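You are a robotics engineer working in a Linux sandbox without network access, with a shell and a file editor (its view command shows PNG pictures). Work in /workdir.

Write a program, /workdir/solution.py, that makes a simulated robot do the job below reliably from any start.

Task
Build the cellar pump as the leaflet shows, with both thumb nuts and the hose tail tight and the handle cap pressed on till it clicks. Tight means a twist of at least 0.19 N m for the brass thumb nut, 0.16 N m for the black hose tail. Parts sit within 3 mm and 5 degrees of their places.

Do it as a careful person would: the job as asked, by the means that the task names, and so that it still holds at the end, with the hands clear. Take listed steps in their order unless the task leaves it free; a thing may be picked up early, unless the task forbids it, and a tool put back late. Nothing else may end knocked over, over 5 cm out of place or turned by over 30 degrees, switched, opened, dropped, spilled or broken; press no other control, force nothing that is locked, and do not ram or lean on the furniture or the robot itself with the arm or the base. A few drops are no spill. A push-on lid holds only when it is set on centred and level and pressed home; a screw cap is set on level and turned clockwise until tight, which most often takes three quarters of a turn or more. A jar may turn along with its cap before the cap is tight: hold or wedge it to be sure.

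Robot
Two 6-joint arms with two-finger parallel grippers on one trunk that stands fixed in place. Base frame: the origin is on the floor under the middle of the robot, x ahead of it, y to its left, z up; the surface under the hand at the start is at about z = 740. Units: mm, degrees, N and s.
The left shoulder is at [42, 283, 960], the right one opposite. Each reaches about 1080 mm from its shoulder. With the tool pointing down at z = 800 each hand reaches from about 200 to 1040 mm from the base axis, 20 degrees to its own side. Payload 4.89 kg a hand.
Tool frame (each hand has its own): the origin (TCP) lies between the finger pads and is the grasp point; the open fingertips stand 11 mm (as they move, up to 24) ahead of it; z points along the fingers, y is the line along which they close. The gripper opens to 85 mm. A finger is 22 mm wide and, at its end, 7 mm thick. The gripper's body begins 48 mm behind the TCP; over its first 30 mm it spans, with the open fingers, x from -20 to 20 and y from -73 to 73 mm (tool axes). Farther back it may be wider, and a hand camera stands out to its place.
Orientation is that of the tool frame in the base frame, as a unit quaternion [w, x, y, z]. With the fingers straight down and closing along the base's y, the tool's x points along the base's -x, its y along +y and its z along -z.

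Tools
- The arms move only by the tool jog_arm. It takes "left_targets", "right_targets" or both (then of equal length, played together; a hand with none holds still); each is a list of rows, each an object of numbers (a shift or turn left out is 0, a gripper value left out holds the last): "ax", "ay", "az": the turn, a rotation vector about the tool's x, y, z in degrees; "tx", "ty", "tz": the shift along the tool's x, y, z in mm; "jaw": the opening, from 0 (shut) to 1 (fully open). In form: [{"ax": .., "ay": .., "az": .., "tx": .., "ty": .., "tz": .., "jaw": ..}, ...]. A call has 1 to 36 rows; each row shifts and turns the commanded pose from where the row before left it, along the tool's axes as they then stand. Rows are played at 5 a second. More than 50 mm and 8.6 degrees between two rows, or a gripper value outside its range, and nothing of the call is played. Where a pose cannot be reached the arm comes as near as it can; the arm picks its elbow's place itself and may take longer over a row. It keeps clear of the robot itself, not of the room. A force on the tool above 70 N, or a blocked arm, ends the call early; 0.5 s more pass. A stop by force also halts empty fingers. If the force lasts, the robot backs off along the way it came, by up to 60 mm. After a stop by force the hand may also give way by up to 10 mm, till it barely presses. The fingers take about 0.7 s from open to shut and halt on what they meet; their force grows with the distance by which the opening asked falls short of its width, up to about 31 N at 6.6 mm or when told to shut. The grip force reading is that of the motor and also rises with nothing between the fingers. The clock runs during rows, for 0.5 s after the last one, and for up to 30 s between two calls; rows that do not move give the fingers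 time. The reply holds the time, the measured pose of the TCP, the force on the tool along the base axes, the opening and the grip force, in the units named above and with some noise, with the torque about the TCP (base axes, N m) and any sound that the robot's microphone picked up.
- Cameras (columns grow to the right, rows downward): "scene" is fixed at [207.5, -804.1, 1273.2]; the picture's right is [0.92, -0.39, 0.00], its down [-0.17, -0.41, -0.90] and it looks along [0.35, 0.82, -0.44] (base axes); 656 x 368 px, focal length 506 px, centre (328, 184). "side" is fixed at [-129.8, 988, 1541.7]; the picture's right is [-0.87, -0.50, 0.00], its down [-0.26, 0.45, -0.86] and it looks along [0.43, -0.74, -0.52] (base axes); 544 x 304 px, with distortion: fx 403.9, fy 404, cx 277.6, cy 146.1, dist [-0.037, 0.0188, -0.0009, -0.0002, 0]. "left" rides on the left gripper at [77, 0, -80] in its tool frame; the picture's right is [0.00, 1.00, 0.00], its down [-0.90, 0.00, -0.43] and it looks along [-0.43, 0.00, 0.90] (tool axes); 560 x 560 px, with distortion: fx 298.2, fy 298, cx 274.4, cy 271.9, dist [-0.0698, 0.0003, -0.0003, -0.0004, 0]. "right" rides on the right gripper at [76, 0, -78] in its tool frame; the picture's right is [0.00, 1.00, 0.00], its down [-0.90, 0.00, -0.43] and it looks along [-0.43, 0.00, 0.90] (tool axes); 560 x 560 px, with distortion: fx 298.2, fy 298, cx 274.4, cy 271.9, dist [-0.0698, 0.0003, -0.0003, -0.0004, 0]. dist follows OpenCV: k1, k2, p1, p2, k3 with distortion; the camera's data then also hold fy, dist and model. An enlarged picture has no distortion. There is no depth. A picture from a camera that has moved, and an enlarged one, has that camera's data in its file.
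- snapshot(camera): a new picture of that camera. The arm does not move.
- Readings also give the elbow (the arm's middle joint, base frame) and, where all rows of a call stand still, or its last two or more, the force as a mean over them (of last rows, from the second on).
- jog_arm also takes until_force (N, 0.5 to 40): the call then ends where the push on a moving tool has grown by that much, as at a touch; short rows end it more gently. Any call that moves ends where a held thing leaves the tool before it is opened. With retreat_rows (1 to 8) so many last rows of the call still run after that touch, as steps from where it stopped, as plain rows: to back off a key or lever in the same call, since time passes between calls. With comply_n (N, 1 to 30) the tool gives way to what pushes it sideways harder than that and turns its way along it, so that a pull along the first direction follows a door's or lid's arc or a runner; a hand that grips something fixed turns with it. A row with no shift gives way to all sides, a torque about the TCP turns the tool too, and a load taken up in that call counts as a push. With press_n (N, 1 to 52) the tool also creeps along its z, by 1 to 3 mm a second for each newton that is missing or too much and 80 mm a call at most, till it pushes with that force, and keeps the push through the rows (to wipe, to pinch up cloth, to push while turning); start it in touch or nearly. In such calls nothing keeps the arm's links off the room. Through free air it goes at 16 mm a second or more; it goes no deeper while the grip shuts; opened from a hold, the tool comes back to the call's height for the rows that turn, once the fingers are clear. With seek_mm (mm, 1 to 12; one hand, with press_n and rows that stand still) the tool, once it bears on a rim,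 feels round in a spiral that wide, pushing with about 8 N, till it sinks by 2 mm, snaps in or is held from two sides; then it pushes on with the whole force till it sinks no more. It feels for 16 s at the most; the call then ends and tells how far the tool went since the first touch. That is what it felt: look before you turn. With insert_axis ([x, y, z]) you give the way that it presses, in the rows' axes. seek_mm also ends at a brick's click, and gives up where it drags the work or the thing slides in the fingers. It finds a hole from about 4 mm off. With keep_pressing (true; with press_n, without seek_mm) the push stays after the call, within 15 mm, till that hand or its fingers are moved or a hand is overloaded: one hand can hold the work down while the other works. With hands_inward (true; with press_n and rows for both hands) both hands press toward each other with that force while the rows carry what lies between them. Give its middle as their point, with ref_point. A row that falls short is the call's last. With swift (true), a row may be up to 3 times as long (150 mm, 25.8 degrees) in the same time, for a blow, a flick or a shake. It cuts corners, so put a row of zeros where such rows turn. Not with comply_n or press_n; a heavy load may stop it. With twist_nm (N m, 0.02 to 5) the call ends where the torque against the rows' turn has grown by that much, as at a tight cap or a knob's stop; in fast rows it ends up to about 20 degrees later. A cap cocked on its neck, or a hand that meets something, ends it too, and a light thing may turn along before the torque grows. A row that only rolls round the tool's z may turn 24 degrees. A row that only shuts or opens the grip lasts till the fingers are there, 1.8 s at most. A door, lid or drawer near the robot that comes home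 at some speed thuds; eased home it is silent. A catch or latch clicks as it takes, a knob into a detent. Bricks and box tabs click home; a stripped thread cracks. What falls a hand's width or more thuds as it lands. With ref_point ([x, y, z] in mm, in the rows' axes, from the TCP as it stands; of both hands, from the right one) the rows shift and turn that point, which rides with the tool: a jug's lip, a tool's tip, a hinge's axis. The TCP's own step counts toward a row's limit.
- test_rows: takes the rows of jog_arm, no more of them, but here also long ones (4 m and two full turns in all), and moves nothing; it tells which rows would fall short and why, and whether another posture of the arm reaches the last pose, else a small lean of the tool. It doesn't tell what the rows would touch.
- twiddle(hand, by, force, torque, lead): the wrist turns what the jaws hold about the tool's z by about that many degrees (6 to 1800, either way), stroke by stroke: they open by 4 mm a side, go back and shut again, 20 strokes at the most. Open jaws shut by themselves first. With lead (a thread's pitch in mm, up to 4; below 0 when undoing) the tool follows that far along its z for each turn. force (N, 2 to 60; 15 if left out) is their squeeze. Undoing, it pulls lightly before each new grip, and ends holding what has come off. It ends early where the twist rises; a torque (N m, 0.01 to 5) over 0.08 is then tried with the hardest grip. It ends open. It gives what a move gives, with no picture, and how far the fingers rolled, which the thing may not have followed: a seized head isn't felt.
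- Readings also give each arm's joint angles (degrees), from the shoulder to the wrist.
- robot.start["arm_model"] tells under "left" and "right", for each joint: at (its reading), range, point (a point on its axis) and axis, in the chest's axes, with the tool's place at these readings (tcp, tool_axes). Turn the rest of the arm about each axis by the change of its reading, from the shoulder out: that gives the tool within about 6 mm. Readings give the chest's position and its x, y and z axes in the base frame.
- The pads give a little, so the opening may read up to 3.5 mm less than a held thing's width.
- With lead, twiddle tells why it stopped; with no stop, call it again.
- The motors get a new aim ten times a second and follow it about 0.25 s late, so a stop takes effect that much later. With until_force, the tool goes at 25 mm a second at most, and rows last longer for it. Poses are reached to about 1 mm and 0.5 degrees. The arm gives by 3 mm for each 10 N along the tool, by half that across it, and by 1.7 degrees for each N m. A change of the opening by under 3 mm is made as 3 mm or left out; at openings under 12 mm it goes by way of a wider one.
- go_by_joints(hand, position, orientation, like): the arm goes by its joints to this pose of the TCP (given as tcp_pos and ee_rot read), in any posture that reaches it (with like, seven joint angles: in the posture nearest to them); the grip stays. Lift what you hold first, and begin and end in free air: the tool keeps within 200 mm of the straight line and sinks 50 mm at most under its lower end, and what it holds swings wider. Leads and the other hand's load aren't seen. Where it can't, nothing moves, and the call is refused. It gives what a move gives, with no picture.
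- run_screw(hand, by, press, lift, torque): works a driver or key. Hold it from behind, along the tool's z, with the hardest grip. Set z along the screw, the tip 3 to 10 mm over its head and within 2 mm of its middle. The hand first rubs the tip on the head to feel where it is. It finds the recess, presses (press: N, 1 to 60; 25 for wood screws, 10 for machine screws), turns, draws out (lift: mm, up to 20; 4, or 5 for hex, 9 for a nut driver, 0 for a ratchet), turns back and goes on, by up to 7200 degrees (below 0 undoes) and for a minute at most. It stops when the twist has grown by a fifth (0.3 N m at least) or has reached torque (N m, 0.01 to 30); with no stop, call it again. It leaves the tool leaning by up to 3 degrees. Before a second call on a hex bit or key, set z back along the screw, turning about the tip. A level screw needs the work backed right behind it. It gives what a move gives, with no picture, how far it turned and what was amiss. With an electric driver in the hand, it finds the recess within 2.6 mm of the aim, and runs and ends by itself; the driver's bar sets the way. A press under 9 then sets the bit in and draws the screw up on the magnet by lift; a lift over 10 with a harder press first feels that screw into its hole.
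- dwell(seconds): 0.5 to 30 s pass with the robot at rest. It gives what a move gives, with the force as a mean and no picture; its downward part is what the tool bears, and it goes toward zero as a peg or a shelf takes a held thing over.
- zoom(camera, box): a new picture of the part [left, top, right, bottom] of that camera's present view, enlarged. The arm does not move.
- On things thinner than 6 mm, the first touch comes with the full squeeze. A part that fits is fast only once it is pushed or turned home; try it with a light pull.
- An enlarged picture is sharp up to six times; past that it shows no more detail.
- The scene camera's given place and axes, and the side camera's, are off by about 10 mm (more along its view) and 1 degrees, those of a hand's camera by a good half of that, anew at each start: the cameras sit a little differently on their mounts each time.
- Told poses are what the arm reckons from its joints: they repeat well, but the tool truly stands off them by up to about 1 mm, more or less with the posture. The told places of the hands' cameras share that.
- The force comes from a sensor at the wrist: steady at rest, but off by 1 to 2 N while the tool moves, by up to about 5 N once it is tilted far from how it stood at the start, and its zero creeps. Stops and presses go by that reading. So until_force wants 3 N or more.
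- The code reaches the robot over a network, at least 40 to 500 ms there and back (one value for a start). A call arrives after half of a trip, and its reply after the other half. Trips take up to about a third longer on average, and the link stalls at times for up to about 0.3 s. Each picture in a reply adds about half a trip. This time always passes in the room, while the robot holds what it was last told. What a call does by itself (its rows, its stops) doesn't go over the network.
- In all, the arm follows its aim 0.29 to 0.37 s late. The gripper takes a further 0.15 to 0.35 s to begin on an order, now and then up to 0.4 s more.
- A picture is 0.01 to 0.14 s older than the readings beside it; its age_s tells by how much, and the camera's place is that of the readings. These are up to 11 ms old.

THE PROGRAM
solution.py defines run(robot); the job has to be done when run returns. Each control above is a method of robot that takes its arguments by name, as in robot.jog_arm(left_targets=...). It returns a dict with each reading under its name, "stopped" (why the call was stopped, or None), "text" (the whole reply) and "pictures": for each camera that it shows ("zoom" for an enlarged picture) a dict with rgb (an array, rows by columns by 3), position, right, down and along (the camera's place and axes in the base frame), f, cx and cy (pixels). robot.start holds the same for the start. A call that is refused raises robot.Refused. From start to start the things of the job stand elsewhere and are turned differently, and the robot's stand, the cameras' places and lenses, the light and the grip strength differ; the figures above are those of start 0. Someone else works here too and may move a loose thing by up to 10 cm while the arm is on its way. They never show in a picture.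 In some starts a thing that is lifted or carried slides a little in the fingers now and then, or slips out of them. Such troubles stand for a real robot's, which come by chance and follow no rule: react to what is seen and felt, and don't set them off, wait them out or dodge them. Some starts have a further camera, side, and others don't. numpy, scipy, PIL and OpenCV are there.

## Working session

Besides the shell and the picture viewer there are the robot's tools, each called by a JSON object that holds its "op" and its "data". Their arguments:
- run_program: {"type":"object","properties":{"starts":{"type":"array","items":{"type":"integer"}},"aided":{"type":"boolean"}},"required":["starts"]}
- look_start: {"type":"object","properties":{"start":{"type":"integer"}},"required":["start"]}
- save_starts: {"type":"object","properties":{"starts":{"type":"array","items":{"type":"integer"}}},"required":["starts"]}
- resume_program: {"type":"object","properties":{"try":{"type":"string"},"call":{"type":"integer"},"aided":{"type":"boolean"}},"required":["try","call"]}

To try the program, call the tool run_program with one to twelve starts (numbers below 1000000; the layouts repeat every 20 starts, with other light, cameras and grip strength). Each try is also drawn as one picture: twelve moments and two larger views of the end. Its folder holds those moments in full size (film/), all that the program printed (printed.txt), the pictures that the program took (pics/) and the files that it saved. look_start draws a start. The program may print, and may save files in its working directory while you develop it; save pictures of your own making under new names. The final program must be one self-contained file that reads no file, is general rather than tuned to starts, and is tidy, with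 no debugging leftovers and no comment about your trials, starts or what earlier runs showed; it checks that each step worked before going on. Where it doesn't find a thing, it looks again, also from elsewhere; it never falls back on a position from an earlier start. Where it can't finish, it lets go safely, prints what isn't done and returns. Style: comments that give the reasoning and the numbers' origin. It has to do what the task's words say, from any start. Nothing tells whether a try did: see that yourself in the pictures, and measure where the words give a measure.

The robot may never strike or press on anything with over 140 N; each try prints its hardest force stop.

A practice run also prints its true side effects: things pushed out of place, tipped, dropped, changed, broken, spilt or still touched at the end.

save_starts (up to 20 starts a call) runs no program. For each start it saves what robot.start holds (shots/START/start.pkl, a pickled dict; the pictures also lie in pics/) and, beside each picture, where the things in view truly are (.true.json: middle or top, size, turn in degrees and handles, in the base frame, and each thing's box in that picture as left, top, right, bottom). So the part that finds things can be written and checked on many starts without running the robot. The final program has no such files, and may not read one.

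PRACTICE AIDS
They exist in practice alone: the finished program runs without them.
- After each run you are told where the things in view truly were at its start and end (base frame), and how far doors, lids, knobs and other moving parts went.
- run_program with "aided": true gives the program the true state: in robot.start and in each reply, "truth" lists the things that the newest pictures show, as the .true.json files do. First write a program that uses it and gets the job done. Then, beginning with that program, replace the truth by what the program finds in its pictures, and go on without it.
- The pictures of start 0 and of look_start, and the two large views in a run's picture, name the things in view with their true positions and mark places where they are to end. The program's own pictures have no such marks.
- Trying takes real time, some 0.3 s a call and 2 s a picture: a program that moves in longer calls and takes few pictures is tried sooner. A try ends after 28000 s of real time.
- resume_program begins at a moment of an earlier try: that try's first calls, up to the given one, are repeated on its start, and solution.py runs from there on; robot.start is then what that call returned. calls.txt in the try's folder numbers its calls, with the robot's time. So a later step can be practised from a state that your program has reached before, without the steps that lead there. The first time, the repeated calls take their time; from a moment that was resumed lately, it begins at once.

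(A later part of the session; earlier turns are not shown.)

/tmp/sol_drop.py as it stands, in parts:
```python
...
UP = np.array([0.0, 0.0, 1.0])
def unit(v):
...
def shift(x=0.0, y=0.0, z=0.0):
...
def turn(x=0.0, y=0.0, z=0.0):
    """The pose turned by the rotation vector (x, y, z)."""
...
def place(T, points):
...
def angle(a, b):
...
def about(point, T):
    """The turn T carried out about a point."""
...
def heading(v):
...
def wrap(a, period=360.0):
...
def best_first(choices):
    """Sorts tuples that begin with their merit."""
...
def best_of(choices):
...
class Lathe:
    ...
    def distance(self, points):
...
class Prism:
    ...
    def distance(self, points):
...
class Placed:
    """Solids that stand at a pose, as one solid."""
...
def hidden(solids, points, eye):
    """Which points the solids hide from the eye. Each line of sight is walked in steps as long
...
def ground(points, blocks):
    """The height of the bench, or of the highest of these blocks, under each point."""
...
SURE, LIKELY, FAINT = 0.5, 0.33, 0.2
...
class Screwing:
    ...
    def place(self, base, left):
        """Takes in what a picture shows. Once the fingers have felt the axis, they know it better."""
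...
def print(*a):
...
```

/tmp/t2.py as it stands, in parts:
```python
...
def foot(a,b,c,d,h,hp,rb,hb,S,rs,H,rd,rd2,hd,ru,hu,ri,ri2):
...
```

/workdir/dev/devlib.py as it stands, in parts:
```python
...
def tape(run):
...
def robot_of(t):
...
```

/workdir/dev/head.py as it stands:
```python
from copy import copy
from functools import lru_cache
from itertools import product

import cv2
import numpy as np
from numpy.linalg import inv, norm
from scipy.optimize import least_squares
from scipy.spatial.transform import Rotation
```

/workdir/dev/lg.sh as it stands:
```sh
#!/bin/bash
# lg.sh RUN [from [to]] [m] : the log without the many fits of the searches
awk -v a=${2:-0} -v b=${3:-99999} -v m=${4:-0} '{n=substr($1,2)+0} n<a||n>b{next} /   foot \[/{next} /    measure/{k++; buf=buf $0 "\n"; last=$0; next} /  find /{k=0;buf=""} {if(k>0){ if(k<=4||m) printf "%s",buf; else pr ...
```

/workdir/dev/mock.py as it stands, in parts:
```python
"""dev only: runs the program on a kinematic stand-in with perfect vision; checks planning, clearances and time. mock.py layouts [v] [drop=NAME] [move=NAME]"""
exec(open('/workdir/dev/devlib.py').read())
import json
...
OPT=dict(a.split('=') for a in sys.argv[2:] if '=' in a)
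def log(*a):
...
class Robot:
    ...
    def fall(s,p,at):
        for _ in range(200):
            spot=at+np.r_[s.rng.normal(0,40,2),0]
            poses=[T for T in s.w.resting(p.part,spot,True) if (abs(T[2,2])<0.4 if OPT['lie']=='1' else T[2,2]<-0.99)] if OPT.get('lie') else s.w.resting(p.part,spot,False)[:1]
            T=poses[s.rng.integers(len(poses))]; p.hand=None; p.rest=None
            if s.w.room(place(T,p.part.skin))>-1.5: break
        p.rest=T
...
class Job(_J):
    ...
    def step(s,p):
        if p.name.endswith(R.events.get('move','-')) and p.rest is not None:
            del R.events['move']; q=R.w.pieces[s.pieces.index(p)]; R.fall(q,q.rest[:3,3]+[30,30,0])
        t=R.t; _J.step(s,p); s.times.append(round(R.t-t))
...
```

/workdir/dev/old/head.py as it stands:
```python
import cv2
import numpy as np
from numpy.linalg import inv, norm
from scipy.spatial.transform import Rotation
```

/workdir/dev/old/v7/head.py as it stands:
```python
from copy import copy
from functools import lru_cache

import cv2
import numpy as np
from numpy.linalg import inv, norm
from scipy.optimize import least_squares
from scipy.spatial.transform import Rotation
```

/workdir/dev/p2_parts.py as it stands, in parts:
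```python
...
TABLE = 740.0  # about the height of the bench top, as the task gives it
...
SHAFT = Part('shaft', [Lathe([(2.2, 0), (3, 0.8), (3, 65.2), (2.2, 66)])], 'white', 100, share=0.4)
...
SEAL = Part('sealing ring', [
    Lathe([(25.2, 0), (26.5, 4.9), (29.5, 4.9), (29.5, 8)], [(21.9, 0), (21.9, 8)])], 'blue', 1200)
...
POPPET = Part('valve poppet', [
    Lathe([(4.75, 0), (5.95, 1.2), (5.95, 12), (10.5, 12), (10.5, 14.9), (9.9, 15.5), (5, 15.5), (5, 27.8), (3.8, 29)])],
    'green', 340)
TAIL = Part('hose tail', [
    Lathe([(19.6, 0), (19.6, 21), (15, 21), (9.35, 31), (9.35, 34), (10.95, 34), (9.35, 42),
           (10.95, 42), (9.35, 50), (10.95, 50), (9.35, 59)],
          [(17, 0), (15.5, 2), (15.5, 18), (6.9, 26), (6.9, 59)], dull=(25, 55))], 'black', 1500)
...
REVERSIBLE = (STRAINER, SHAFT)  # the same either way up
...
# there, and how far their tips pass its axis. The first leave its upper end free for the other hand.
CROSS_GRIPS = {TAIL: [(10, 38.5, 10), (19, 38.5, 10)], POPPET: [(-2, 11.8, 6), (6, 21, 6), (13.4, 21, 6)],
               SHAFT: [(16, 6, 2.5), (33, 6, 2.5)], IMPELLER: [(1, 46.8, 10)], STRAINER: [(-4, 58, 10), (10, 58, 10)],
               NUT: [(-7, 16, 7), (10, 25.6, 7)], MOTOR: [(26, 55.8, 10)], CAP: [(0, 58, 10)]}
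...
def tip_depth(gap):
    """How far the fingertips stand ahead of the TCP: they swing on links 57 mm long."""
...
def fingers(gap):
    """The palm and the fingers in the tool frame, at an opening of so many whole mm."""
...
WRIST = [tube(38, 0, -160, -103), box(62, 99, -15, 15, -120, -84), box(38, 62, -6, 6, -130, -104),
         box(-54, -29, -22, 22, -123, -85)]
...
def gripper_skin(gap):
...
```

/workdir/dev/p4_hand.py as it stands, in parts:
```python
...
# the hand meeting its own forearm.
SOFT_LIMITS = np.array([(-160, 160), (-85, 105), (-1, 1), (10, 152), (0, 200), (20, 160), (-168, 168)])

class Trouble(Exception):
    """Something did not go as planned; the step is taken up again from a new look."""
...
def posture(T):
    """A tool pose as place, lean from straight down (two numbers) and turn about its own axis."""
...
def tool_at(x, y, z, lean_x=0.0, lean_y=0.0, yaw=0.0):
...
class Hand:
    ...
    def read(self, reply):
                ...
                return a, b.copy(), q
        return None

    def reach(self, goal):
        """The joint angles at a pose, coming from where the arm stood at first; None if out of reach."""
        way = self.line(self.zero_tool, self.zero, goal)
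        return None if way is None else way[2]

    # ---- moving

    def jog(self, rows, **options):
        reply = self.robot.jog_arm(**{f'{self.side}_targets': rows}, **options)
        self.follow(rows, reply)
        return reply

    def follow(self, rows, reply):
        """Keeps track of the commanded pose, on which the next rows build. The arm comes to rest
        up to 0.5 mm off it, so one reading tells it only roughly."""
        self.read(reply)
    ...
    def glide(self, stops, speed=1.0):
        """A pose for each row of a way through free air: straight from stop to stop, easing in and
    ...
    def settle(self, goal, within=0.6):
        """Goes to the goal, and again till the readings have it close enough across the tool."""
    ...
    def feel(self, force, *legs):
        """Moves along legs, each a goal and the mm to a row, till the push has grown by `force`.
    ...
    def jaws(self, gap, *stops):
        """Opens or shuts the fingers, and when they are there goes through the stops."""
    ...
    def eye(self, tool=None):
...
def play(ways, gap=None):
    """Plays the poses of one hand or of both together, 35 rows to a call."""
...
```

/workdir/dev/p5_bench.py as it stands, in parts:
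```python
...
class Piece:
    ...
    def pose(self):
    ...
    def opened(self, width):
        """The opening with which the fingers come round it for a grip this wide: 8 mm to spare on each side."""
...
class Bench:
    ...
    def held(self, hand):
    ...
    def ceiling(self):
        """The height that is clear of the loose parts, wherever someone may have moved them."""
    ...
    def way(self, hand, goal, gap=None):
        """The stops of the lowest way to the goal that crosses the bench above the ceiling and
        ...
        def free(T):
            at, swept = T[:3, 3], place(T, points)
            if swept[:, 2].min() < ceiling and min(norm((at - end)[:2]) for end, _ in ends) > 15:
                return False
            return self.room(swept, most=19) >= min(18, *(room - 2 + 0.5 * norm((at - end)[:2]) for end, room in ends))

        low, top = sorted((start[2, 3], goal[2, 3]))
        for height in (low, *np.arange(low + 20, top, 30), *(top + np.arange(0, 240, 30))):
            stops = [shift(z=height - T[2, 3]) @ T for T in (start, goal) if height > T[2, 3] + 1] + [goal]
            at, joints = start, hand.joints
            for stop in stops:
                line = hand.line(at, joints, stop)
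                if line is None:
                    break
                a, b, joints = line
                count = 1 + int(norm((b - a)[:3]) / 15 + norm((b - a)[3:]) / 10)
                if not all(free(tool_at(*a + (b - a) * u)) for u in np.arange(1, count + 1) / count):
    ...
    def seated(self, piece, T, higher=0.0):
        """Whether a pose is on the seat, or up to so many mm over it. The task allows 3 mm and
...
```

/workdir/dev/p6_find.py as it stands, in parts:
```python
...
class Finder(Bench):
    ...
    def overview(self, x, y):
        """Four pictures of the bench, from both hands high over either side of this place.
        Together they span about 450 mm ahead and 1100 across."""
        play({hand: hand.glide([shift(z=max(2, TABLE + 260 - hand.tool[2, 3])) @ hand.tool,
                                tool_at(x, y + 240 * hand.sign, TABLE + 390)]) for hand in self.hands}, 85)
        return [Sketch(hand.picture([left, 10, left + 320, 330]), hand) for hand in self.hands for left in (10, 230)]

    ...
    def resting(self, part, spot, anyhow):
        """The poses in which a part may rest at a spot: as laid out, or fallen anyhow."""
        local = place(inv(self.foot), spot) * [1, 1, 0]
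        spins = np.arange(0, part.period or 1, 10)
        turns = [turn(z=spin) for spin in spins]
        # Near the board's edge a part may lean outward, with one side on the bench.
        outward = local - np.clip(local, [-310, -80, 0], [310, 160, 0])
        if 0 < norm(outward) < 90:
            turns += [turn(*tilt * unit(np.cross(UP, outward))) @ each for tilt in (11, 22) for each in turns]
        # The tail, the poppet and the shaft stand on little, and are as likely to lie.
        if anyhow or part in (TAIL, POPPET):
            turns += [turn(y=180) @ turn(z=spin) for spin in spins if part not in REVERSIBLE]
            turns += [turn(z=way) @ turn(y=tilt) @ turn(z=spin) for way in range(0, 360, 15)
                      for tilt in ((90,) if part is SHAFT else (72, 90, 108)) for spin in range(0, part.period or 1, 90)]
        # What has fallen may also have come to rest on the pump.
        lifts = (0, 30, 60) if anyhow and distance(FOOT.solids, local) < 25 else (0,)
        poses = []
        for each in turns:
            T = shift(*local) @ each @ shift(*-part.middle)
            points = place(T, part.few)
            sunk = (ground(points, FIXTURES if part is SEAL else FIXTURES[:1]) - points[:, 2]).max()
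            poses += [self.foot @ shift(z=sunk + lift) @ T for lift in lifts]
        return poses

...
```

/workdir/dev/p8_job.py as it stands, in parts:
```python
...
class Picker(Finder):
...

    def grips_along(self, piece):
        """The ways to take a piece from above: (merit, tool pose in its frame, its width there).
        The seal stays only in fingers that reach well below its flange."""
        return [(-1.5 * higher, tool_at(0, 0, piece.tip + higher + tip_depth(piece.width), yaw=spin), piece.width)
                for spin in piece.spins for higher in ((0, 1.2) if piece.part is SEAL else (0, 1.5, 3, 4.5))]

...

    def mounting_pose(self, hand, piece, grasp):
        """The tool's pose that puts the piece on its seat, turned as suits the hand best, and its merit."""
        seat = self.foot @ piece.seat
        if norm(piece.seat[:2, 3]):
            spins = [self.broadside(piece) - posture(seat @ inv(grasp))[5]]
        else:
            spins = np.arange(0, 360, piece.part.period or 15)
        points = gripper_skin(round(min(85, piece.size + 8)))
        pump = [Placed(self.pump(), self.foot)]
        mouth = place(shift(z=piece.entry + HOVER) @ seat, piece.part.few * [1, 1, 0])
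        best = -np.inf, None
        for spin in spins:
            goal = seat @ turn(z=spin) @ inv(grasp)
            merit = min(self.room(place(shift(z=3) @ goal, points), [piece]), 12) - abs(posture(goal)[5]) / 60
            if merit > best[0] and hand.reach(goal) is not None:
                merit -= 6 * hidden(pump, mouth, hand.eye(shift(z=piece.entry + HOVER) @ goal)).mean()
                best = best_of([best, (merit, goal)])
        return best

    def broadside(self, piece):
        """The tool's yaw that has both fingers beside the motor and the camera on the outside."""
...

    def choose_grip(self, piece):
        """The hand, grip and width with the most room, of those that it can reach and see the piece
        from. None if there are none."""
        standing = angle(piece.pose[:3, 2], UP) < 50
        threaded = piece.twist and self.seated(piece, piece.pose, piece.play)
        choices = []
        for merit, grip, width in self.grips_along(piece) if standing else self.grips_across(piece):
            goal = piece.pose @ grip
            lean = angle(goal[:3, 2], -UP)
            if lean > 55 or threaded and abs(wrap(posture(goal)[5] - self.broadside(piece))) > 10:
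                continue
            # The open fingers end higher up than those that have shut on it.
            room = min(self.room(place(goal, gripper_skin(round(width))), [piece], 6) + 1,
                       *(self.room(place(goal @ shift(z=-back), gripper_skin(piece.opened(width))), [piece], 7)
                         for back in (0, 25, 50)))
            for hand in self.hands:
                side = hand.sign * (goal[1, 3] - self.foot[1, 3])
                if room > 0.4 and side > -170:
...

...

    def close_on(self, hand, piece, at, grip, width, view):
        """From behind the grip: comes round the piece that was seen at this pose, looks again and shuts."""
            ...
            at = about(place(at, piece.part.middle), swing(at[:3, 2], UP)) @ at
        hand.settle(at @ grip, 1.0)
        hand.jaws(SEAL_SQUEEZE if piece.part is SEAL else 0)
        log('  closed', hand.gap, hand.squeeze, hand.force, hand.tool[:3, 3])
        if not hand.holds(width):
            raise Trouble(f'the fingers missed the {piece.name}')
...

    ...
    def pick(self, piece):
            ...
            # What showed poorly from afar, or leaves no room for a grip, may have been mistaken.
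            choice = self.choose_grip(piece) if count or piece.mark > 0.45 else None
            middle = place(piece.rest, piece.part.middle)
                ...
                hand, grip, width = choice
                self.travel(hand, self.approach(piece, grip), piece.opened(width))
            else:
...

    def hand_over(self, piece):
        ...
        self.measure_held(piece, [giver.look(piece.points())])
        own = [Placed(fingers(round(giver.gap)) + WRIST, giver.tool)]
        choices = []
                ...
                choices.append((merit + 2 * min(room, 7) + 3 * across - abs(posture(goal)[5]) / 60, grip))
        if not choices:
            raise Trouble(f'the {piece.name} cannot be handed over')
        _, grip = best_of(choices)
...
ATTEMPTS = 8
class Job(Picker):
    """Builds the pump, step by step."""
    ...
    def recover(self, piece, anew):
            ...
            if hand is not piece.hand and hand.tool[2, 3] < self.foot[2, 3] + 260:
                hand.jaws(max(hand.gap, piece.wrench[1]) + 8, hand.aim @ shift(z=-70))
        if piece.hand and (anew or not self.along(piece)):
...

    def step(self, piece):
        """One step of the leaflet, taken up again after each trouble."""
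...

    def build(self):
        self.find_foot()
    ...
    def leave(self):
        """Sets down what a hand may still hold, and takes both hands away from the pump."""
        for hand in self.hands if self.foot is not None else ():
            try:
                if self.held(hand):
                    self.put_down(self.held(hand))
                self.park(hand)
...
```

```bash
cd /workdir/dev; python3 - <<'EOF'
def sub(p,*pairs):
    p='/workdir/dev/'+p; s=open(p).read()
    for a,b in pairs:
        assert s.count(a)==1,(p,a,s.count(a)); s=s.replace(a,b)
    open(p,'w').write(s)
sub('p4_hand.py',("(10, 152)","(10, 155)"),
('''    # ---- moving

''','''    def eased(self, goal):
        """The pose, or if that is too far out, the same with the tool leaning back as little as will do."""
        axis = unit(np.cross(goal[:3, 3] - self.pivots[0], UP))
        poses = (about(goal[:3, 3], turn(*axis * lean)) @ goal for lean in (0, 8, 16, 24))
        return next((T for T in poses if self.reach(T) is not None), goal)

    # ---- moving

'''))
sub('p5_bench.py',("stops = [shift(z=height - T[2, 3]) @ T for T in (start, goal) if height > T[2, 3] + 1] + [goal]",
"stops = [hand.eased(shift(z=height - T[2, 3]) @ T) for T in (start, goal) if height > T[2, 3] + 1] + [goal]"))
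sub('p6_find.py',('''        play({hand: hand.glide([shift(z=max(2, TABLE + 260 - hand.tool[2, 3])) @ hand.tool,
''','''        play({hand: hand.glide([hand.eased(shift(z=max(2, TABLE + 260 - hand.tool[2, 3])) @ hand.tool),
'''),
('''        # The tail, the poppet and the shaft stand on little, and are as likely to lie.
        if anyhow or part in (TAIL, POPPET):
            turns += [turn(y=180) @ turn(z=spin) for spin in spins if part not in REVERSIBLE]
''','''        # The tail and the poppet stand on little, and are as likely to lie; the shaft stands only in a hole.
        if anyhow or part in (TAIL, POPPET):
            turns = [] if part is SHAFT else turns
            turns += [turn(y=180) @ turn(z=spin) for spin in spins if part not in REVERSIBLE]
'''),("(72, 90, 108)","(68, 90, 108)"))
sub('p2_parts.py',("POPPET: [(-2, 11.8, 6), (6, 21, 6), (13.4, 21, 6)]","POPPET: [(-2, 11.8, 6), (-5, 11.8, 6), (6, 21, 6), (13.4, 21, 6)]"))
s=open('/workdir/dev/p8_job.py').read()
def between(a,b): return s[s.index(a):s.index(b)]
sub('p8_job.py',
(between("    def grips_along","    def mounting_pose"),'''    def grips_along(self, piece, leans=(0,)):
        """The ways to take a piece from above: (merit, tool pose in its frame, its width there).
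        The seal stays only in fingers that reach well below its flange."""
        return [(-1.5 * higher, tool_at(0, 0, piece.tip + higher, yaw=spin) @ turn(y=lean)
                 @ shift(z=-tip_depth(piece.width)), piece.width)
                for spin, lean, higher in product(piece.spins, leans, (0, 1.2) if piece.part is SEAL else (0, 1.5, 3, 4.5))]

    def grips_across(self, piece):
        """The ways to take one that lies, by its lower end. The camera should be at that end, out of
        the other hand's way. One that is upside down is taken aslant, from any side."""
        down = place(inv(piece.pose), piece.pose[:3, 3] - UP)
        ways = (((-40, -47), range(0, 360, 30), (0, -4, -8)) if down[2] > 0.7
                else ((0, -12, 12, -24, 24), (0, -15, 15), (0,)))
        grips = [(4 * share - abs(lean) / 6 + 3 * (yaw > 0) - 4 * rank + offset / 4,
                  shift(z=height + offset) @ turn(z=heading(down) + roll) @ turn(y=90 + lean) @ turn(z=yaw)
                  @ shift(z=share * deepest - tip_depth(width)), width)
                 for rank, (height, width, deepest) in enumerate(CROSS_GRIPS.get(piece.part, ()))
                 for lean, roll, offset, share, yaw in product(*ways, (1, 0.7, 0.4), (0, 180))]
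        return [(merit, grip, width) for merit, grip, width in grips
                if distance(fingers(round(width + 1)), place(inv(grip), piece.part.skin)).min() > -0.2]

    def grips_beside(self, piece, held, gap):
        """The ways to take a piece along its axis while a hand has it at this grip: (merit, grip).
        With its pads across the giver's, the taker sets right what those left open."""
        giver = [Placed(fingers(round(gap)) + WRIST, held)]
        rooms = [(distance(giver, place(grip, gripper_skin(piece.opened(width)))).min(), merit, grip)
                 for merit, grip, width in self.grips_along(piece) if abs(grip[:3, 0] @ held[:3, 1]) > 0.45]
        return [(merit + 2 * min(room, 7) + 3 * abs(grip[:3, 0] @ held[:3, 1]), grip)
                for room, merit, grip in rooms if room > 1]

'''),
(between("    def choose_grip","    def close_on"),'''    def roomy(self, piece, grips):
        """Those of the grips for which there is room, for either hand, the best first."""
        threaded = piece.twist and self.seated(piece, piece.pose, piece.play)
        choices = []
        for merit, grip, width in grips:
            goal = piece.pose @ grip
            lean = angle(goal[:3, 2], -UP)
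            if lean > 55 or threaded and abs(wrap(posture(goal)[5] - self.broadside(piece))) > 10:
                continue
            # The open fingers end higher up than those that have shut on it.
            room = self.room(place(goal, gripper_skin(round(width))), [piece], 6) + 1
            for back in (0, 25, 50) if room > 0.4 else ():
                room = self.room(place(goal @ shift(z=-back), gripper_skin(piece.opened(width))), [piece], room)
            for hand in self.hands:
                side = hand.sign * (goal[1, 3] - self.foot[1, 3])
                if room > 0.4 and side > -170:
                    choices.append((merit + 2 * room - abs(posture(goal)[5]) / 60 - lean / 10 + 3 * np.tanh(side / 100),
                                    hand, grip, width))
        return best_first(choices)

    def usable(self, piece, hand, grip):
        """Whether a hand can reach a grip, and see the piece on its way there."""
        points, others = place(piece.pose, piece.part.few), self.others(piece)
        return all(hand.reach(T) is not None and hidden(others, points, hand.eye(T)).mean() < 0.35
                   for T in (piece.pose @ grip, self.approach(piece, hand, grip)))

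    def choose_grip(self, piece):
        """The best hand, grip and width to take a piece with; None if there are none."""
        if angle(piece.pose[:3, 2], UP) < 50:
            for leans in ((0,), (-12, 12)):  # a leaning tool reaches 50 mm farther
                for merit, hand, grip, width in self.roomy(piece, self.grips_along(piece, leans)):
                    if self.usable(piece, hand, grip) and (
                            not piece.part.period or self.mounting_pose(hand, piece, inv(grip))[0] > 1):
                        log('  grip', hand.side, posture(piece.pose @ grip), 'merit', merit)
                        return hand, grip, width
            return None
        # One that lies should leave the other hand room; if it does not, it is still taken to a freer place.
        usable = (choice for choice in self.roomy(piece, self.grips_across(piece)) if self.usable(piece, *choice[1:3]))
        choices = [(merit + best_of([(-20,), *self.grips_beside(piece, grip, width)])[0], hand, grip, width)
                   for merit, hand, grip, width in islice(usable, 30)]
        log('  grip across', [(round(c[0], 1), c[1].side, posture(piece.pose @ c[2]), c[3]) for c in best_first(choices)[:1]], 'of', len(choices))
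        return best_of(choices)[1:] if choices else None

    def approach(self, piece, hand, grip):
        """The pose from which the fingers feel their way to a grip: 15 mm short of the piece, and
        above the ceiling if the arm reaches that high."""
        goal = piece.pose @ grip
        short = max(35, 15 + tip_depth(0) - place(inv(grip), piece.part.skin)[:, 2].min())
        lowest = place(goal, gripper_skin(50))[:, 2].min()
        high = goal @ shift(z=-max(short, (lowest - self.ceiling()) / goal[2, 2]))
        return high if hand.reach(high) is not None else goal @ shift(z=-short)

'''),
("self.approach(piece, grip), piece.opened","self.approach(piece, hand, grip), piece.opened"),
('''        hand.settle(at @ grip, 1.0)
''','''        hand.settle(at @ grip, 1.0)
        if piece.part is SHAFT and angle(grip[:3, 2], -UP) > 45:
            hand.feel(4, (shift(z=-4) @ hand.aim, 0.8))  # only fingertips on the ground get under its middle
'''),
(between("        own = [Placed(fingers(round(giver.gap))","        if not choices:\n            raise Trouble(f'the {piece.name} cannot be handed"),
'''        choices = [(merit - abs(posture(piece.pose @ grip)[5]) / 60, grip)
                   for merit, grip in self.grips_beside(piece, inv(piece.grasp), giver.gap)
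                   if taker.reach(piece.pose @ grip) is not None]
'''),
("hand.jaws(max(hand.gap, piece.wrench[1]) + 8, hand.aim @ shift(z=-70))","hand.jaws(max(hand.gap, piece.wrench[1]) + 8, hand.eased(hand.aim @ shift(z=-70)))"),
(between("    def step(self, piece)","    def build(self)"),'''    def succeeds(self, subject, action, *arguments):
        """Tries an action, and says what went wrong."""
        try:
            action(*arguments)
            return True
        except (Trouble, self.robot.Refused) as trouble:
            print(f'With the {subject}: {trouble}.')
            return False

    def step(self, piece):
        """One step of the leaflet, taken up again after each trouble."""
        for attempt in range(ATTEMPTS):
            if self.succeeds(piece.name, self.fit_piece, piece, attempt > 0 and piece.hand is not None):
                return
            self.succeeds(piece.name, self.recover, piece, attempt % 2 == 1)
        raise Trouble(f'the {piece.name} failed {ATTEMPTS} times')

'''),
(between("        for hand in self.hands if self.foot is not None","\n\n\ndef run"),'''        for hand in self.hands if self.foot is not None else ():
            if self.held(hand):
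                self.succeeds(f'{hand.side} hand', self.put_down, self.held(hand))
            self.succeeds(f'{hand.side} hand', self.park, hand)'''))
sub('head.py',("import product","import islice, product"))
sub('mock.py',("(abs(T[2,2])<0.4 if OPT['lie']=='1' else T[2,2]<-0.99)","{'1':abs(T[2,2])<0.4,'2':T[2,2]<-0.99,'3':0.3<T[2,2]<0.4,'4':-0.4<T[2,2]<-0.2}[OPT['lie']]"),
("q.rest[:3,3]+[30,30,0]","q.rest[:3,3]+[float(OPT.get('dx',30)),30,0]"))
EOF
echo 'SUB helper is in /tmp/sub.py'; cat > /tmp/sub.py <<'EOF'
def sub(p,*pairs):
    p='/workdir/dev/'+p; s=open(p).read()
    for a,b in pairs:
        assert s.count(a)==1,(p,a,s.count(a)); s=s.replace(a,b)
    open(p,'w').write(s)
def between(p,a,b):
    s=open('/workdir/dev/'+p).read(); i=s.index(a); return s[i:s.index(b,i)]
EOF
cp /tmp/sub.py /workdir/dev/sub.py
(python3 mock.py 10,8,6 drop=poppet lie=3 v | grep -E "==|grip across|hand over|With|Stopped|built| t " | cut -c1-220 > /tmp/m1.txt &
python3 mock.py 6,12,16 move=nut dx=50 v | grep -E "==|grip across|hand over|With|Stopped|built| t " | cut -c1-220 > /tmp/m2.txt; wait); cat /tmp/m1.txt /tmp/m2.txt
```

```text
SUB helper is in /tmp/sub.py
== layout 10
518   grip across [(np.float64(4.9), 'right', array([ 573.39, -357.04,  771.38,    1.31,   14.94,   85.  ]), 21)] of 30
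538   hand over [490.02   4.89 952.    45.    -0.   -90.  ] [490.14  49.22 965.09 -45.    -0.     0.  ] 7.23
565   grip across [(np.float64(37.6), 'right', array([ 461.42, -147.56,  773.71,   -1.09,   -3.85,  164.16]), 38.5)] of 30
587   hand over [490.02   4.89 952.    45.     0.   -90.  ] [490.16  49.78 978.31 -45.     0.     0.  ] 17.0
The pump is built.
   t 719 [36, 28, 28, 27, 26, 25, 127, 131, 25, 47, 123, 28] calls 189 cpu 21 {'grip': (-0.3, 531), 'bones/10': (30.4, 155), 'gripF': (16.9, 491), 'load': (20.5, 557), 'hands': (4.9, 547)} [0.0, 0.0, 0.0, 0.0, 0.0, 0.0, 
== layout 8
With the valve poppet: an arm was stopped: left the tool.
528   grip across [(np.float64(6.5), 'right', array([ 550.2 , -325.4 ,  778.9 ,   11.  ,   19.05,  -30.  ]), 21)] of 30
544   hand over [440.1  -95.03 952.    45.    -0.   -90.  ] [440.18 -50.67 965.33 -45.    -0.     0.  ] 7.61
572   grip across [(np.float64(38.6), 'right', array([ 524.21, -425.08,  786.24,  -12.39,   -6.51,  -62.29]), 38.5)] of 30
588   hand over [440.1  -95.03 952.    45.    -0.   -90.  ] [440.24 -50.45 978.45 -45.    -0.    -0.  ] 17.0
The pump is built.
   t 719 [34, 27, 28, 27, 26, 25, 121, 131, 25, 64, 118, 27] calls 193 cpu 22 {'grip': (0.3, 540), 'bones/10': (30.8, 151), 'gripF': (12.4, 362), 'load': (20.5, 564), 'hands': (5.3, 554)} [0.0, 0.0, 0.0, 0.0, 0.0, 0.0, 0
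== layout 6
With the valve poppet: an arm was stopped: left the tool.
539   grip across [(np.float64(6.6), 'right', array([ 613.48, -176.06,  778.99,    5.69,   21.25,  -15.  ]), 21)] of 30
557   hand over [589.91 -45.02 952.    45.    -0.   -90.  ] [589.93  -0.75 964.9  -45.    -0.    -0.  ] 6.88
584   grip across [(np.float64(37.2), 'right', array([ 639.76, -310.71,  789.36,    0.48,   -1.94,   13.74]), 38.5)] of 30
601   hand over [589.91 -45.02 952.    51.     0.   -90.  ] [590.15   6.65 973.77 -51.    -0.     0.  ] 17.0
The pump is built.
   t 733 [34, 27, 28, 27, 26, 25, 129, 133, 25, 66, 119, 28] calls 196 cpu 24 {'grip': (0.3, 552), 'bones/10': (30.4, 152), 'gripF': (13.4, 97), 'load': (18.4, 553), 'hands': (4.8, 566)} [0.0, 0.0, 0.0, 0.0, 0.0, 0.0, 0.
== layout 6
With the thumb nut: the thumb nut is not where it was.
551   grip across [(np.float64(37.2), 'right', array([ 639.76, -310.71,  789.36,    0.48,   -1.94,   13.74]), 38.5)] of 30
565   hand over [589.91 -45.02 952.    51.     0.   -90.  ] [589.78   6.57 973.79 -51.    -0.     0.  ] 17.0
The pump is built.
   t 697 [34, 27, 28, 27, 26, 25, 139, 133, 25, 22, 116, 28] calls 183 cpu 18 {'grip': (1.9, 194), 'bones/10': (30.4, 152), 'gripF': (13.4, 97), 'load': (22.7, 585), 'hands': (12.2, 575)} [0.0, 0.0, 0.0, 0.0, 0.0, 0.0, 0
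== layout 12
With the thumb nut: the thumb nut is not where it was.
558   grip across [(np.float64(38.2), 'right', array([ 581.06, -496.05,  774.16,  -13.  ,   -0.07,  -89.7 ]), 38.5)] of 30
573   hand over [590.04 -45.   952.    45.    -0.   -90.  ] [589.92  -0.41 978.57 -45.     0.    -0.  ] 17.0
The pump is built.
   t 706 [34, 28, 28, 27, 26, 25, 139, 135, 30, 22, 118, 27] calls 185 cpu 23 {'grip': (2.0, 195), 'bones/10': (30.2, 153), 'gripF': (14.0, 386), 'load': (23.2, 593), 'hands': (10.2, 581)} [0.0, 0.0, 0.0, 0.0, 0.0, 0.0, 
== layout 16
With the thumb nut: the thumb nut is not where it was.
556   grip across [(np.float64(39.2), 'right', array([ 705.39, -381.55,  786.17,    5.71,  -12.78,   24.09]), 38.5)] of 30
570   hand over [589.98 -44.97 952.    45.     0.   -90.  ] [589.77  -0.19 978.44 -45.     0.     0.  ] 17.0
The pump is built.
   t 702 [35, 29, 28, 27, 26, 25, 142, 132, 25, 22, 116, 27] calls 183 cpu 21 {'grip': (1.9, 197), 'bones/10': (30.2, 155), 'gripF': (15.7, 233), 'load': (23.2, 590), 'hands': (10.1, 578)} [0.0, 0.0, 0.0, 0.0, 0.0, 0.0, 
```

```bash
cd /workdir/dev; cat > t_grip.py <<'EOF'
exec(open('/workdir/dev/devlib.py').read())
t=tape('022_start7'); job=Job(robot_of(t)); job.foot=shift(610,55,752)@turn(z=-90)
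def log(*a): pass
P={p.name.split()[-1]:p for p in job.pieces}
def lie(p,tilt,way,at=(200,40)):
    T=shift(*at,0)@turn(z=way)@turn(y=tilt)@shift(*-p.part.middle); return job.foot@shift(z=-place(T,p.part.skin)[:,2].min())@T
for name,tilts in eval(sys.argv[1]):
    p=P[name]
    for tilt in tilts:
        for way in (0,100,200,300):
            p.rest=lie(p,tilt,way); t0=time.time(); c=job.choose_grip(p)
            if c is None: print(name,tilt,way,None); continue
            h,g,w=c; b=job.grips_beside(p,g,w); G=p.rest@g
            print(name,tilt,way,h.side,'w',w,'tip',place(g,UP*tip_depth(w)),'theta',round(angle(g[:3,2],-UP)),'post',posture(G)[3:],'room',round(job.room(place(G,gripper_skin(round(w))),[p]),1),'beside',round(best_of([(-20,),*b])[0],1),round(time.time()-t0,1),'s')
    p.rest=None
EOF
python3 t_grip.py "[('poppet',(67,90,110))]"
```

```text
poppet 67 0 right w 11.8 tip [ 2.35  0.   -2.5 ] theta 78 post [-11.  -0.  90.] room -0.2 beside 11.9 3.1 s
poppet 67 100 right w 11.8 tip [ 2.35 -0.   -2.5 ] theta 78 post [  1.91 -10.83  10.  ] room -0.2 beside 11.9 3.1 s
poppet 67 200 right w 11.8 tip [ 2.35 -0.   -2.5 ] theta 78 post [ 10.34   3.76 -70.  ] room -0.2 beside 11.9 3.0 s
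poppet 67 300 right w 11.8 tip [ 2.35 -0.   -2.5 ] theta 78 post [-5.5   9.53 30.  ] room -0.2 beside 11.9 3.0 s
poppet 90 0 right w 11.8 tip [ 4.2  0.  -2. ] theta 90 post [ 0.  0. 90.] room 6.3 beside 17.0 3.3 s
poppet 90 100 right w 11.8 tip [ 4.2  0.  -2. ] theta 90 post [ 0.  0. 10.] room 6.3 beside 17.0 3.5 s
poppet 90 200 right w 11.8 tip [ 4.2  0.  -2. ] theta 90 post [  0.  -0. -70.] room 6.3 beside 17.0 3.2 s
poppet 90 300 right w 11.8 tip [ 4.2  0.  -2. ] theta 90 post [ 0. -0. 30.] room 6.3 beside 17.0 3.2 s
poppet 110 0 right w 11.8 tip [ 6.  0. -2.] theta 90 post [20.  0. 90.] room 6.2 beside 17.0 3.3 s
poppet 110 100 right w 11.8 tip [ 6.  0. -2.] theta 90 post [-3.47 19.7  10.  ] room 6.2 beside 17.0 3.7 s
poppet 110 200 right w 11.8 tip [ 6. -0. -2.] theta 90 post [-18.79  -6.84 -70.  ] room 6.2 beside 17.0 3.4 s
poppet 110 300 right w 11.8 tip [ 6.  0. -2.] theta 90 post [ 10.   -17.32  30.  ] room 6.2 beside 17.0 3.6 s
```

```bash
cd /workdir/dev; python3 - <<'EOF'
from sub import *
sub('p8_job.py',(between('p8_job.py',"        grips = [(4 * share","    def grips_beside"),'''        grips = []
        for rank, (height, width, deepest) in enumerate(CROSS_GRIPS.get(piece.part, ())):
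            for lean, roll, offset, share, yaw in product(*ways, (1, 0.7, 0.4, 0.2), (0, 180)):
                grip = (shift(z=height + offset) @ turn(z=heading(down) + roll) @ turn(y=90 + lean) @ turn(z=yaw)
                        @ shift(z=share * deepest - tip_depth(width)))
                # The fingertips should pass its axis by 4 mm, where it is deepest between them.
                past = min(4, share * deepest + max(lean, 0) / 10)
                if distance(fingers(round(width + 1)), place(inv(grip), piece.part.skin)).min() > -0.2:
                    grips.append((2 * (past + share) - abs(lean) / 8 + 3 * (yaw > 0) - 4 * rank + offset / 4, grip, width))
        return grips

'''))
sub('p2_parts.py',("POPPET: [(-2, 11.8, 6), (-5, 11.8, 6),","POPPET: [(-2, 11.8, 6), (-4.5, 11.8, 6),"))
EOF
python3 t_grip.py "[('poppet',(66,68,90,110)),('shaft',(90,)),('nut',(90,180)),('impeller',(72,)),('tail',(90,102)),('motor',(90,180)),('cap',(72,130))]" | awk 'NR%2==1'
```

```text
poppet 66 0 right w 11.8 tip [ 1.17  0.   -2.25] theta 78 post [-12.  -0.  90.] room 0.7 beside 12.0 3.2 s
poppet 66 200 right w 11.8 tip [ 1.17  0.   -2.25] theta 78 post [ 11.28   4.1  -70.  ] room 0.7 beside 12.0 3.1 s
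poppet 68 0 right w 11.8 tip [ 2.35  0.   -2.5 ] theta 78 post [-10.  -0.  90.] room 0.2 beside 11.9 3.2 s
poppet 68 200 right w 11.8 tip [ 2.35  0.   -2.5 ] theta 78 post [  9.4    3.42 -70.  ] room 0.2 beside 11.9 3.4 s
poppet 90 0 right w 11.8 tip [ 4.2  0.  -2. ] theta 90 post [ 0.  0. 90.] room 6.3 beside 17.0 3.7 s
poppet 90 200 right w 11.8 tip [ 4.2  0.  -2. ] theta 90 post [  0.  -0. -70.] room 6.3 beside 17.0 3.7 s
poppet 110 0 right w 11.8 tip [ 6.  0. -2.] theta 90 post [20.  0. 90.] room 6.2 beside 17.0 3.7 s
poppet 110 200 right w 11.8 tip [ 6. -0. -2.] theta 90 post [-18.79  -6.84 -70.  ] room 6.2 beside 17.0 3.8 s
shaft 90 0 right w 6 tip [ 2.5  0.  16. ] theta 90 post [ 0.  0. 90.] room 0.5 beside 17.0 2.5 s
shaft 90 200 right w 6 tip [ 2.5 -0.  16. ] theta 90 post [  0.  -0. -70.] room 0.5 beside 17.0 2.4 s
nut 90 0 right w 16 tip [ 4.79  0.   -5.98] theta 102 post [-12.  -0.  90.] room 5.7 beside 16.6 3.2 s
nut 90 200 right w 16 tip [ 4.79  0.   -5.98] theta 102 post [ 11.28   4.1  -70.  ] room 5.7 beside 16.6 2.9 s
nut 180 0 right w 16 tip [ 4.13  2.39 -1.88] theta 137 post [ 37.24 -21.5   60.  ] room 10.4 beside 17.0 5.5 s
nut 180 200 right w 16 tip [ 4.13 -2.39 -1.88] theta 137 post [-27.64 -32.94 -40.  ] room 9.9 beside 17.0 5.4 s
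impeller 72 0 right w 46.8 tip [10.  0.  1.] theta 90 post [-18.  -0.  90.] room 9.7 beside 17.0 2.8 s
impeller 72 200 right w 46.8 tip [10.  0.  1.] theta 90 post [ 16.91   6.16 -70.  ] room 9.7 beside 17.0 2.8 s
tail 90 0 right w 38.5 tip [10.  0. 10.] theta 90 post [ 0.  0. 90.] room 9.5 beside 17.0 3.2 s
tail 90 200 right w 38.5 tip [10. -0. 10.] theta 90 post [  0.  -0. -70.] room 9.5 beside 17.0 3.1 s
tail 102 0 right w 38.5 tip [10.  0. 10.] theta 90 post [12.  0. 90.] room 9.3 beside 17.0 3.0 s
tail 102 200 right w 38.5 tip [10.  0. 10.] theta 90 post [-11.28  -4.1  -70.  ] room 9.3 beside 17.0 3.0 s
motor 90 0 right w 55.8 tip [10.  0. 26.] theta 90 post [ 0.  0. 90.] room 30.0 beside 17.0 2.6 s
motor 90 200 right w 55.8 tip [10.  0. 26.] theta 90 post [  0.  -0. -70.] room 30.0 beside 17.0 2.6 s
motor 180 0 None
motor 180 200 None
cap 72 0 right w 58 tip [10.  0.  0.] theta 90 post [-18.  -0.  90.] room 14.7 beside -20 0.6 s
cap 72 200 right w 58 tip [10. -0.  0.] theta 90 post [ 16.91   6.16 -70.  ] room 14.7 beside -20 0.5 s
cap 130 0 right w 58 tip [10.  0.  0.] theta 90 post [40.  0. 90.] room 24.6 beside -20 0.5 s
cap 130 200 right w 58 tip [ 9.66 -2.59  0.  ] theta 90 post [-31.1  -28.63 -64.51] room 17.7 beside -20 0.5 s
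```

```bash
cd /workdir/dev; python3 - <<'EOF'
from sub import *
sub('p8_job.py',("for merit, grip, width in self.grips_along(piece) if abs(grip[:3, 0] @ held[:3, 1]) > 0.45]","for merit, grip, width in self.grips_along(piece)]"),
("islice(usable, 30)","islice(usable, 20)"))
EOF
for s in 6 7 8 9; do ./lg.sh 022_start$s | grep -A12 "DROP thumb\|DROP hose\|DROP handle\|DROP imp\|DROP motor\|DROP cas" | grep " find" | awk '{$1="";$2="";print}' | sed 's/(array//' | tr '\n' ';' | cut -c1-1500; echo; done
(python3 mock.py 0,1,2,3,4,5,6,7,8,9 > /tmp/m1.txt & python3 mock.py 10,11,12,13,14,15,16,17,18,19 > /tmp/m2.txt; wait); cat /tmp/m1.txt /tmp/m2.txt | grep -v "built\|==" | cut -c1-200
```

```text
  find casing 0.66 ([-347.77, 82.86, 21.82]), 0);  find casing 0.72 ([-348.21, 82.46, 21.34]), 0);  find impeller 0.58 ([152.24, 132.83, 21.91]), 0);  find impeller 0.66 ([152.23, 133.82, 21.52]), 0);  find motor 0.61 ([189.15, 70.68, 44.2 ]), 0);  find motor 0.65 ([188.95, 71.12, 43.67]), 0);  find thumb nut 0.66 ([215.12, 139.29, 7.96]), 0);  find thumb nut 0.74 ([-55.3 , 155.49, 8.1 ]), 0);  find thumb nut 0.76 ([161.76, 88.78, 8.05]), 4);  find thumb nut 0.66 ([161.33, 89.63, 7.51]), 1);  find hose tail 0.56 ([235.2 , -94.33, 17.59]), 103);  find hose tail 0.62 ([234.97, -94.56, 16.61]), 104);  find handle cap 0.44 ([ 81.9 , 103.7 , 20.81]), 172);  find handle cap 0.8 ([ 67.45, 112.57, 20.66]), 0);  find handle cap 0.71 ([ 67.65, 112.99, 20.48]), 0);

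  find casing 0.68 ([-341.57, 48.87, 20.78]), 0);  find casing 0.8 ([-342.03, 49.04, 21.41]), 0);  find impeller 0.45 ([28.5 , 83.94, 21.16]), 130);  find impeller 0.61 ([40.87, 90.27, 27.69]), 23);  find impeller 0.7 ([40.07, 91.05, 27.79]), 23);  find motor 0.5 ([249.69, 115.29, 44.09]), 0);  find motor 0.65 ([249.6 , 115.71, 43.07]), 0);  find thumb nut 0.74 ([-60.54, 100.18, 7.42]), 0);  find thumb nut 0.68 ([-61.1 , 101.02, 7.06]), 1);  find thumb nut 0.71 ([ 3.22, 83.15, 6.6 ]), 3);  find thumb nut 0.68 ([ 2.86, 83.55, 6.32]), 0);  find hose tail 0.64 ([ 180.23, -197.8 , 5.83]), 103);  find hose tail 0.61 ([ 178.84, -198.69, 3.76]), 104);  find handle cap 0.47 ([ 63.55, 144.75, 21.84]), 170);  find handle cap 0.77 ([ 45.19, 156.97, 19.29]), 0);  find handle cap 0.7 ([ 46.48, 156.27, 19.2 ]), 0);

  find casing 0.69 ([-314.75, 105.19, 21.79]), 0);  find casing 0.77 ([-314.59, 105.45, 21.52]), 0);  find impeller 0.65 ([172.37, 2.38, 21. ]), 0);  find impeller 0.68 ([172.42, 2.36, 21.07]), 0);  find motor 0.51 ([328.91, 124.78, 44.03]), 0);  find sealing ring 0.68 ([-162.66, 114.26, 8.31]), 12);  find motor 0.62 ([329.92, 125.18, 43.36]), 0);  find thumb nut 0.61 ([ 20.72, 137.4 , 7. ]), 1);  find thumb nut 0.63 ([-43.88, 89.88, 7.91]), 0);  find thumb nut 0.48 ([-46.38, 91.83, 7.94]), 180);  find thumb nut 0.59 ([-46.8 , 92.01, 7.19]), 180);  find thumb nut 0.69 ([13.92, 87.12, 7.93]), 0);  find thumb nut 0.61 ([14.41, 87.78, 7.07]), 1);  find valve poppet 0.73 ([ 221.99, -102.72, 14.55]), 0);  find valve poppet 0.58 ([ 221.77, -103.21, 14.51]), 0);  find hose tail 0.59 ([325.26, -34.32, 17.77]), 103);  find hose tail 0.61 ([326.78, -34.86, 16.18]), 104);  find handle cap 0.44 ([113.96, 92.73, 20.58]), 170);  find handle cap 0.81 ([101.55, 100.19, 19.34]), 0);  find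 handle cap 0.77 ([101.34, 100.35, 19.41]), 0);

  find casing 0.71 ([-299.84, 129.9 , 21.77]), 0);  find casing 0.79 ([-300.56, 129.91, 21.43]), 0);  find impeller 0.47 ([-27.98, 45.26, 19.02]), 120);  find impeller 0.58 ([ 6.73, 16.48, 55.01]), 151);  find impeller 0.58 ([ 7.92, 16.57, 55.77]), 151);  find motor 0.58 ([196.64, 78.4 , 44.34]), 0);  find motor 0.65 ([197.2 , 79.5 , 43.68]), 0);  find thumb nut 0.73 ([-111.36, 59.71, 7.92]), 0);  find thumb nut 0.68 ([-111.5 , 60.33, 6.85]), 0);  find thumb nut 0.71 ([-10.38, 89.04, 12.74]), 90);  find thumb nut 0.75 ([-10.22, 89.83, 12.6 ]), 90);  find hose tail 0.68 ([ 20.95, -200.72, 5.32]), 104);  find hose tail 0.59 ([ 22.09, -200.19, 4.49]), 104);  find handle cap 0.49 ([ 54.03, 124.86, 21.79]), 173);  find handle cap 0.8 ([ 80.05, 135.3 , 20.87]), 0);  find handle cap 0.63 ([ 78.75, 135.95, 20.49]), 0);

   t 683 [34, 28, 28, 27, 26, 25, 125, 132, 25, 23, 117, 28] calls 178 cpu 19 {'grip': (1.9, 194), 'bones/10': (30.6, 152), 'gripF': (14.2, 97), 'load': (23.4, 570), 'hands': (10.2, 558)} [0.0, 0.0, 0
   t 686 [34, 28, 28, 27, 26, 25, 128, 134, 25, 23, 116, 26] calls 180 cpu 18 {'grip': (2.0, 194), 'bones/10': (30.8, 152), 'gripF': (13.3, 97), 'load': (23.2, 576), 'hands': (10.2, 563)} [0.0, 0.0, 0
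   t 683 [34, 28, 28, 27, 26, 25, 123, 132, 25, 23, 120, 25] calls 179 cpu 18 {'grip': (1.8, 195), 'bones/10': (30.4, 153), 'gripF': (13.4, 97), 'load': (23.3, 571), 'hands': (10.1, 559)} [0.0, 0.0, 0
   t 687 [34, 27, 28, 27, 26, 25, 123, 134, 30, 23, 117, 25] calls 180 cpu 17 {'grip': (1.9, 195), 'bones/10': (30.3, 152), 'gripF': (16.9, 488), 'load': (22.8, 577), 'hands': (11.4, 567)} [0.0, 0.0, 
   t 685 [34, 27, 28, 26, 26, 25, 128, 133, 25, 22, 116, 28] calls 179 cpu 17 {'grip': (1.9, 194), 'bones/10': (30.3, 152), 'gripF': (13.5, 97), 'load': (23.4, 573), 'hands': (10.4, 561)} [0.0, 0.0, 0
   t 686 [35, 27, 28, 27, 23, 25, 124, 134, 30, 23, 117, 26] calls 179 cpu 17 {'grip': (1.9, 192), 'bones/10': (30.2, 153), 'gripF': (13.4, 98), 'load': (23.4, 576), 'hands': (11.6, 563)} [0.0, 0.0, 0
   t 687 [34, 27, 28, 27, 26, 25, 129, 133, 25, 22, 116, 28] calls 179 cpu 17 {'grip': (1.9, 194), 'bones/10': (30.4, 152), 'gripF': (13.4, 97), 'load': (22.7, 575), 'hands': (12.1, 565)} [0.0, 0.0, 0
   t 686 [34, 27, 28, 27, 26, 25, 127, 134, 25, 23, 116, 27] calls 179 cpu 17 {'grip': (2.0, 194), 'bones/10': (30.3, 152), 'gripF': (7.4, 243), 'load': (23.3, 574), 'hands': (10.8, 562)} [0.0, 0.0, 0
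   t 674 [34, 27, 28, 27, 26, 25, 121, 131, 25, 22, 115, 27] calls 176 cpu 17 {'grip': (1.8, 193), 'bones/10': (30.8, 151), 'gripF': (12.4, 362), 'load': (23.5, 562), 'hands': (10.3, 550)} [0.0, 0.0, 
   t 685 [34, 27, 28, 26, 26, 25, 123, 131, 30, 23, 120, 25] calls 179 cpu 18 {'grip': (2.0, 193), 'bones/10': (30.6, 152), 'gripF': (14.8, 244), 'load': (23.5, 575), 'hands': (10.5, 563)} [0.0, 0.0, 
With the valve poppet: the valve poppet cannot be handed over.
   t 741 [36, 28, 28, 27, 26, 25, 127, 131, 25, 69, 123, 28] calls 196 cpu 29 {'grip': (1.9, 197), 'bones/10': (30.4, 155), 'gripF': (16.9, 491), 'load': (20.7, 580), 'hands': (8.4, 570)} [0.0, 0.0, 0
   t 685 [34, 27, 28, 27, 26, 25, 127, 134, 25, 23, 117, 25] calls 180 cpu 18 {'grip': (2.0, 194), 'bones/10': (30.8, 152), 'gripF': (14.3, 98), 'load': (23.2, 575), 'hands': (10.2, 563)} [0.0, 0.0, 0
   t 686 [34, 28, 28, 27, 26, 25, 123, 136, 25, 22, 117, 27] calls 179 cpu 17 {'grip': (2.0, 195), 'bones/10': (30.2, 153), 'gripF': (13.9, 370), 'load': (23.4, 574), 'hands': (10.3, 562)} [0.0, 0.0, 
   t 682 [35, 27, 28, 27, 23, 25, 122, 135, 25, 22, 120, 25] calls 176 cpu 17 {'grip': (2.0, 193), 'bones/10': (30.3, 153), 'gripF': (14.4, 98), 'load': (23.6, 572), 'hands': (10.4, 560)} [0.0, 0.0, 0
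   t 684 [34, 27, 28, 27, 26, 25, 128, 133, 26, 23, 116, 25] calls 181 cpu 17 {'grip': (2.0, 194), 'bones/10': (30.2, 152), 'gripF': (15.4, 229), 'load': (23.5, 574), 'hands': (10.7, 562)} [0.0, 0.0, 
   t 683 [34, 27, 28, 27, 26, 25, 125, 131, 25, 23, 117, 28] calls 177 cpu 17 {'grip': (2.0, 194), 'bones/10': (30.4, 152), 'gripF': (13.4, 97), 'load': (23.4, 570), 'hands': (10.1, 558)} [0.0, 0.0, 0
   t 689 [35, 29, 28, 27, 26, 25, 124, 132, 30, 22, 116, 27] calls 179 cpu 18 {'grip': (1.9, 197), 'bones/10': (30.2, 155), 'gripF': (15.7, 233), 'load': (23.2, 577), 'hands': (10.4, 564)} [0.0, 0.0, 
   t 685 [34, 27, 28, 27, 26, 25, 127, 132, 25, 23, 117, 26] calls 179 cpu 17 {'grip': (1.9, 194), 'bones/10': (30.4, 152), 'gripF': (13.3, 97), 'load': (22.7, 574), 'hands': (11.4, 563)} [0.0, 0.0, 0
   t 687 [34, 27, 28, 27, 26, 25, 126, 138, 25, 23, 115, 25] calls 180 cpu 18 {'grip': (2.0, 195), 'bones/10': (30.0, 153), 'gripF': (16.9, 494), 'load': (23.4, 577), 'hands': (10.1, 565)} [0.0, 0.0, 
   t 695 [34, 28, 28, 27, 26, 25, 124, 136, 30, 23, 120, 26] calls 180 cpu 19 {'grip': (1.9, 195), 'bones/10': (30.1, 153), 'gripF': (13.4, 98), 'load': (23.6, 583), 'hands': (10.2, 571)} [0.0, 0.0, 0
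```

```bash
cd /workdir/dev; python3 - <<'EOF'
from sub import *
sub('p8_job.py',("piece.mark > 0.45","piece.mark > SURE"))
EOF
mv y_drop.py old/; python3 build.py
```

```text
2070 lines
```

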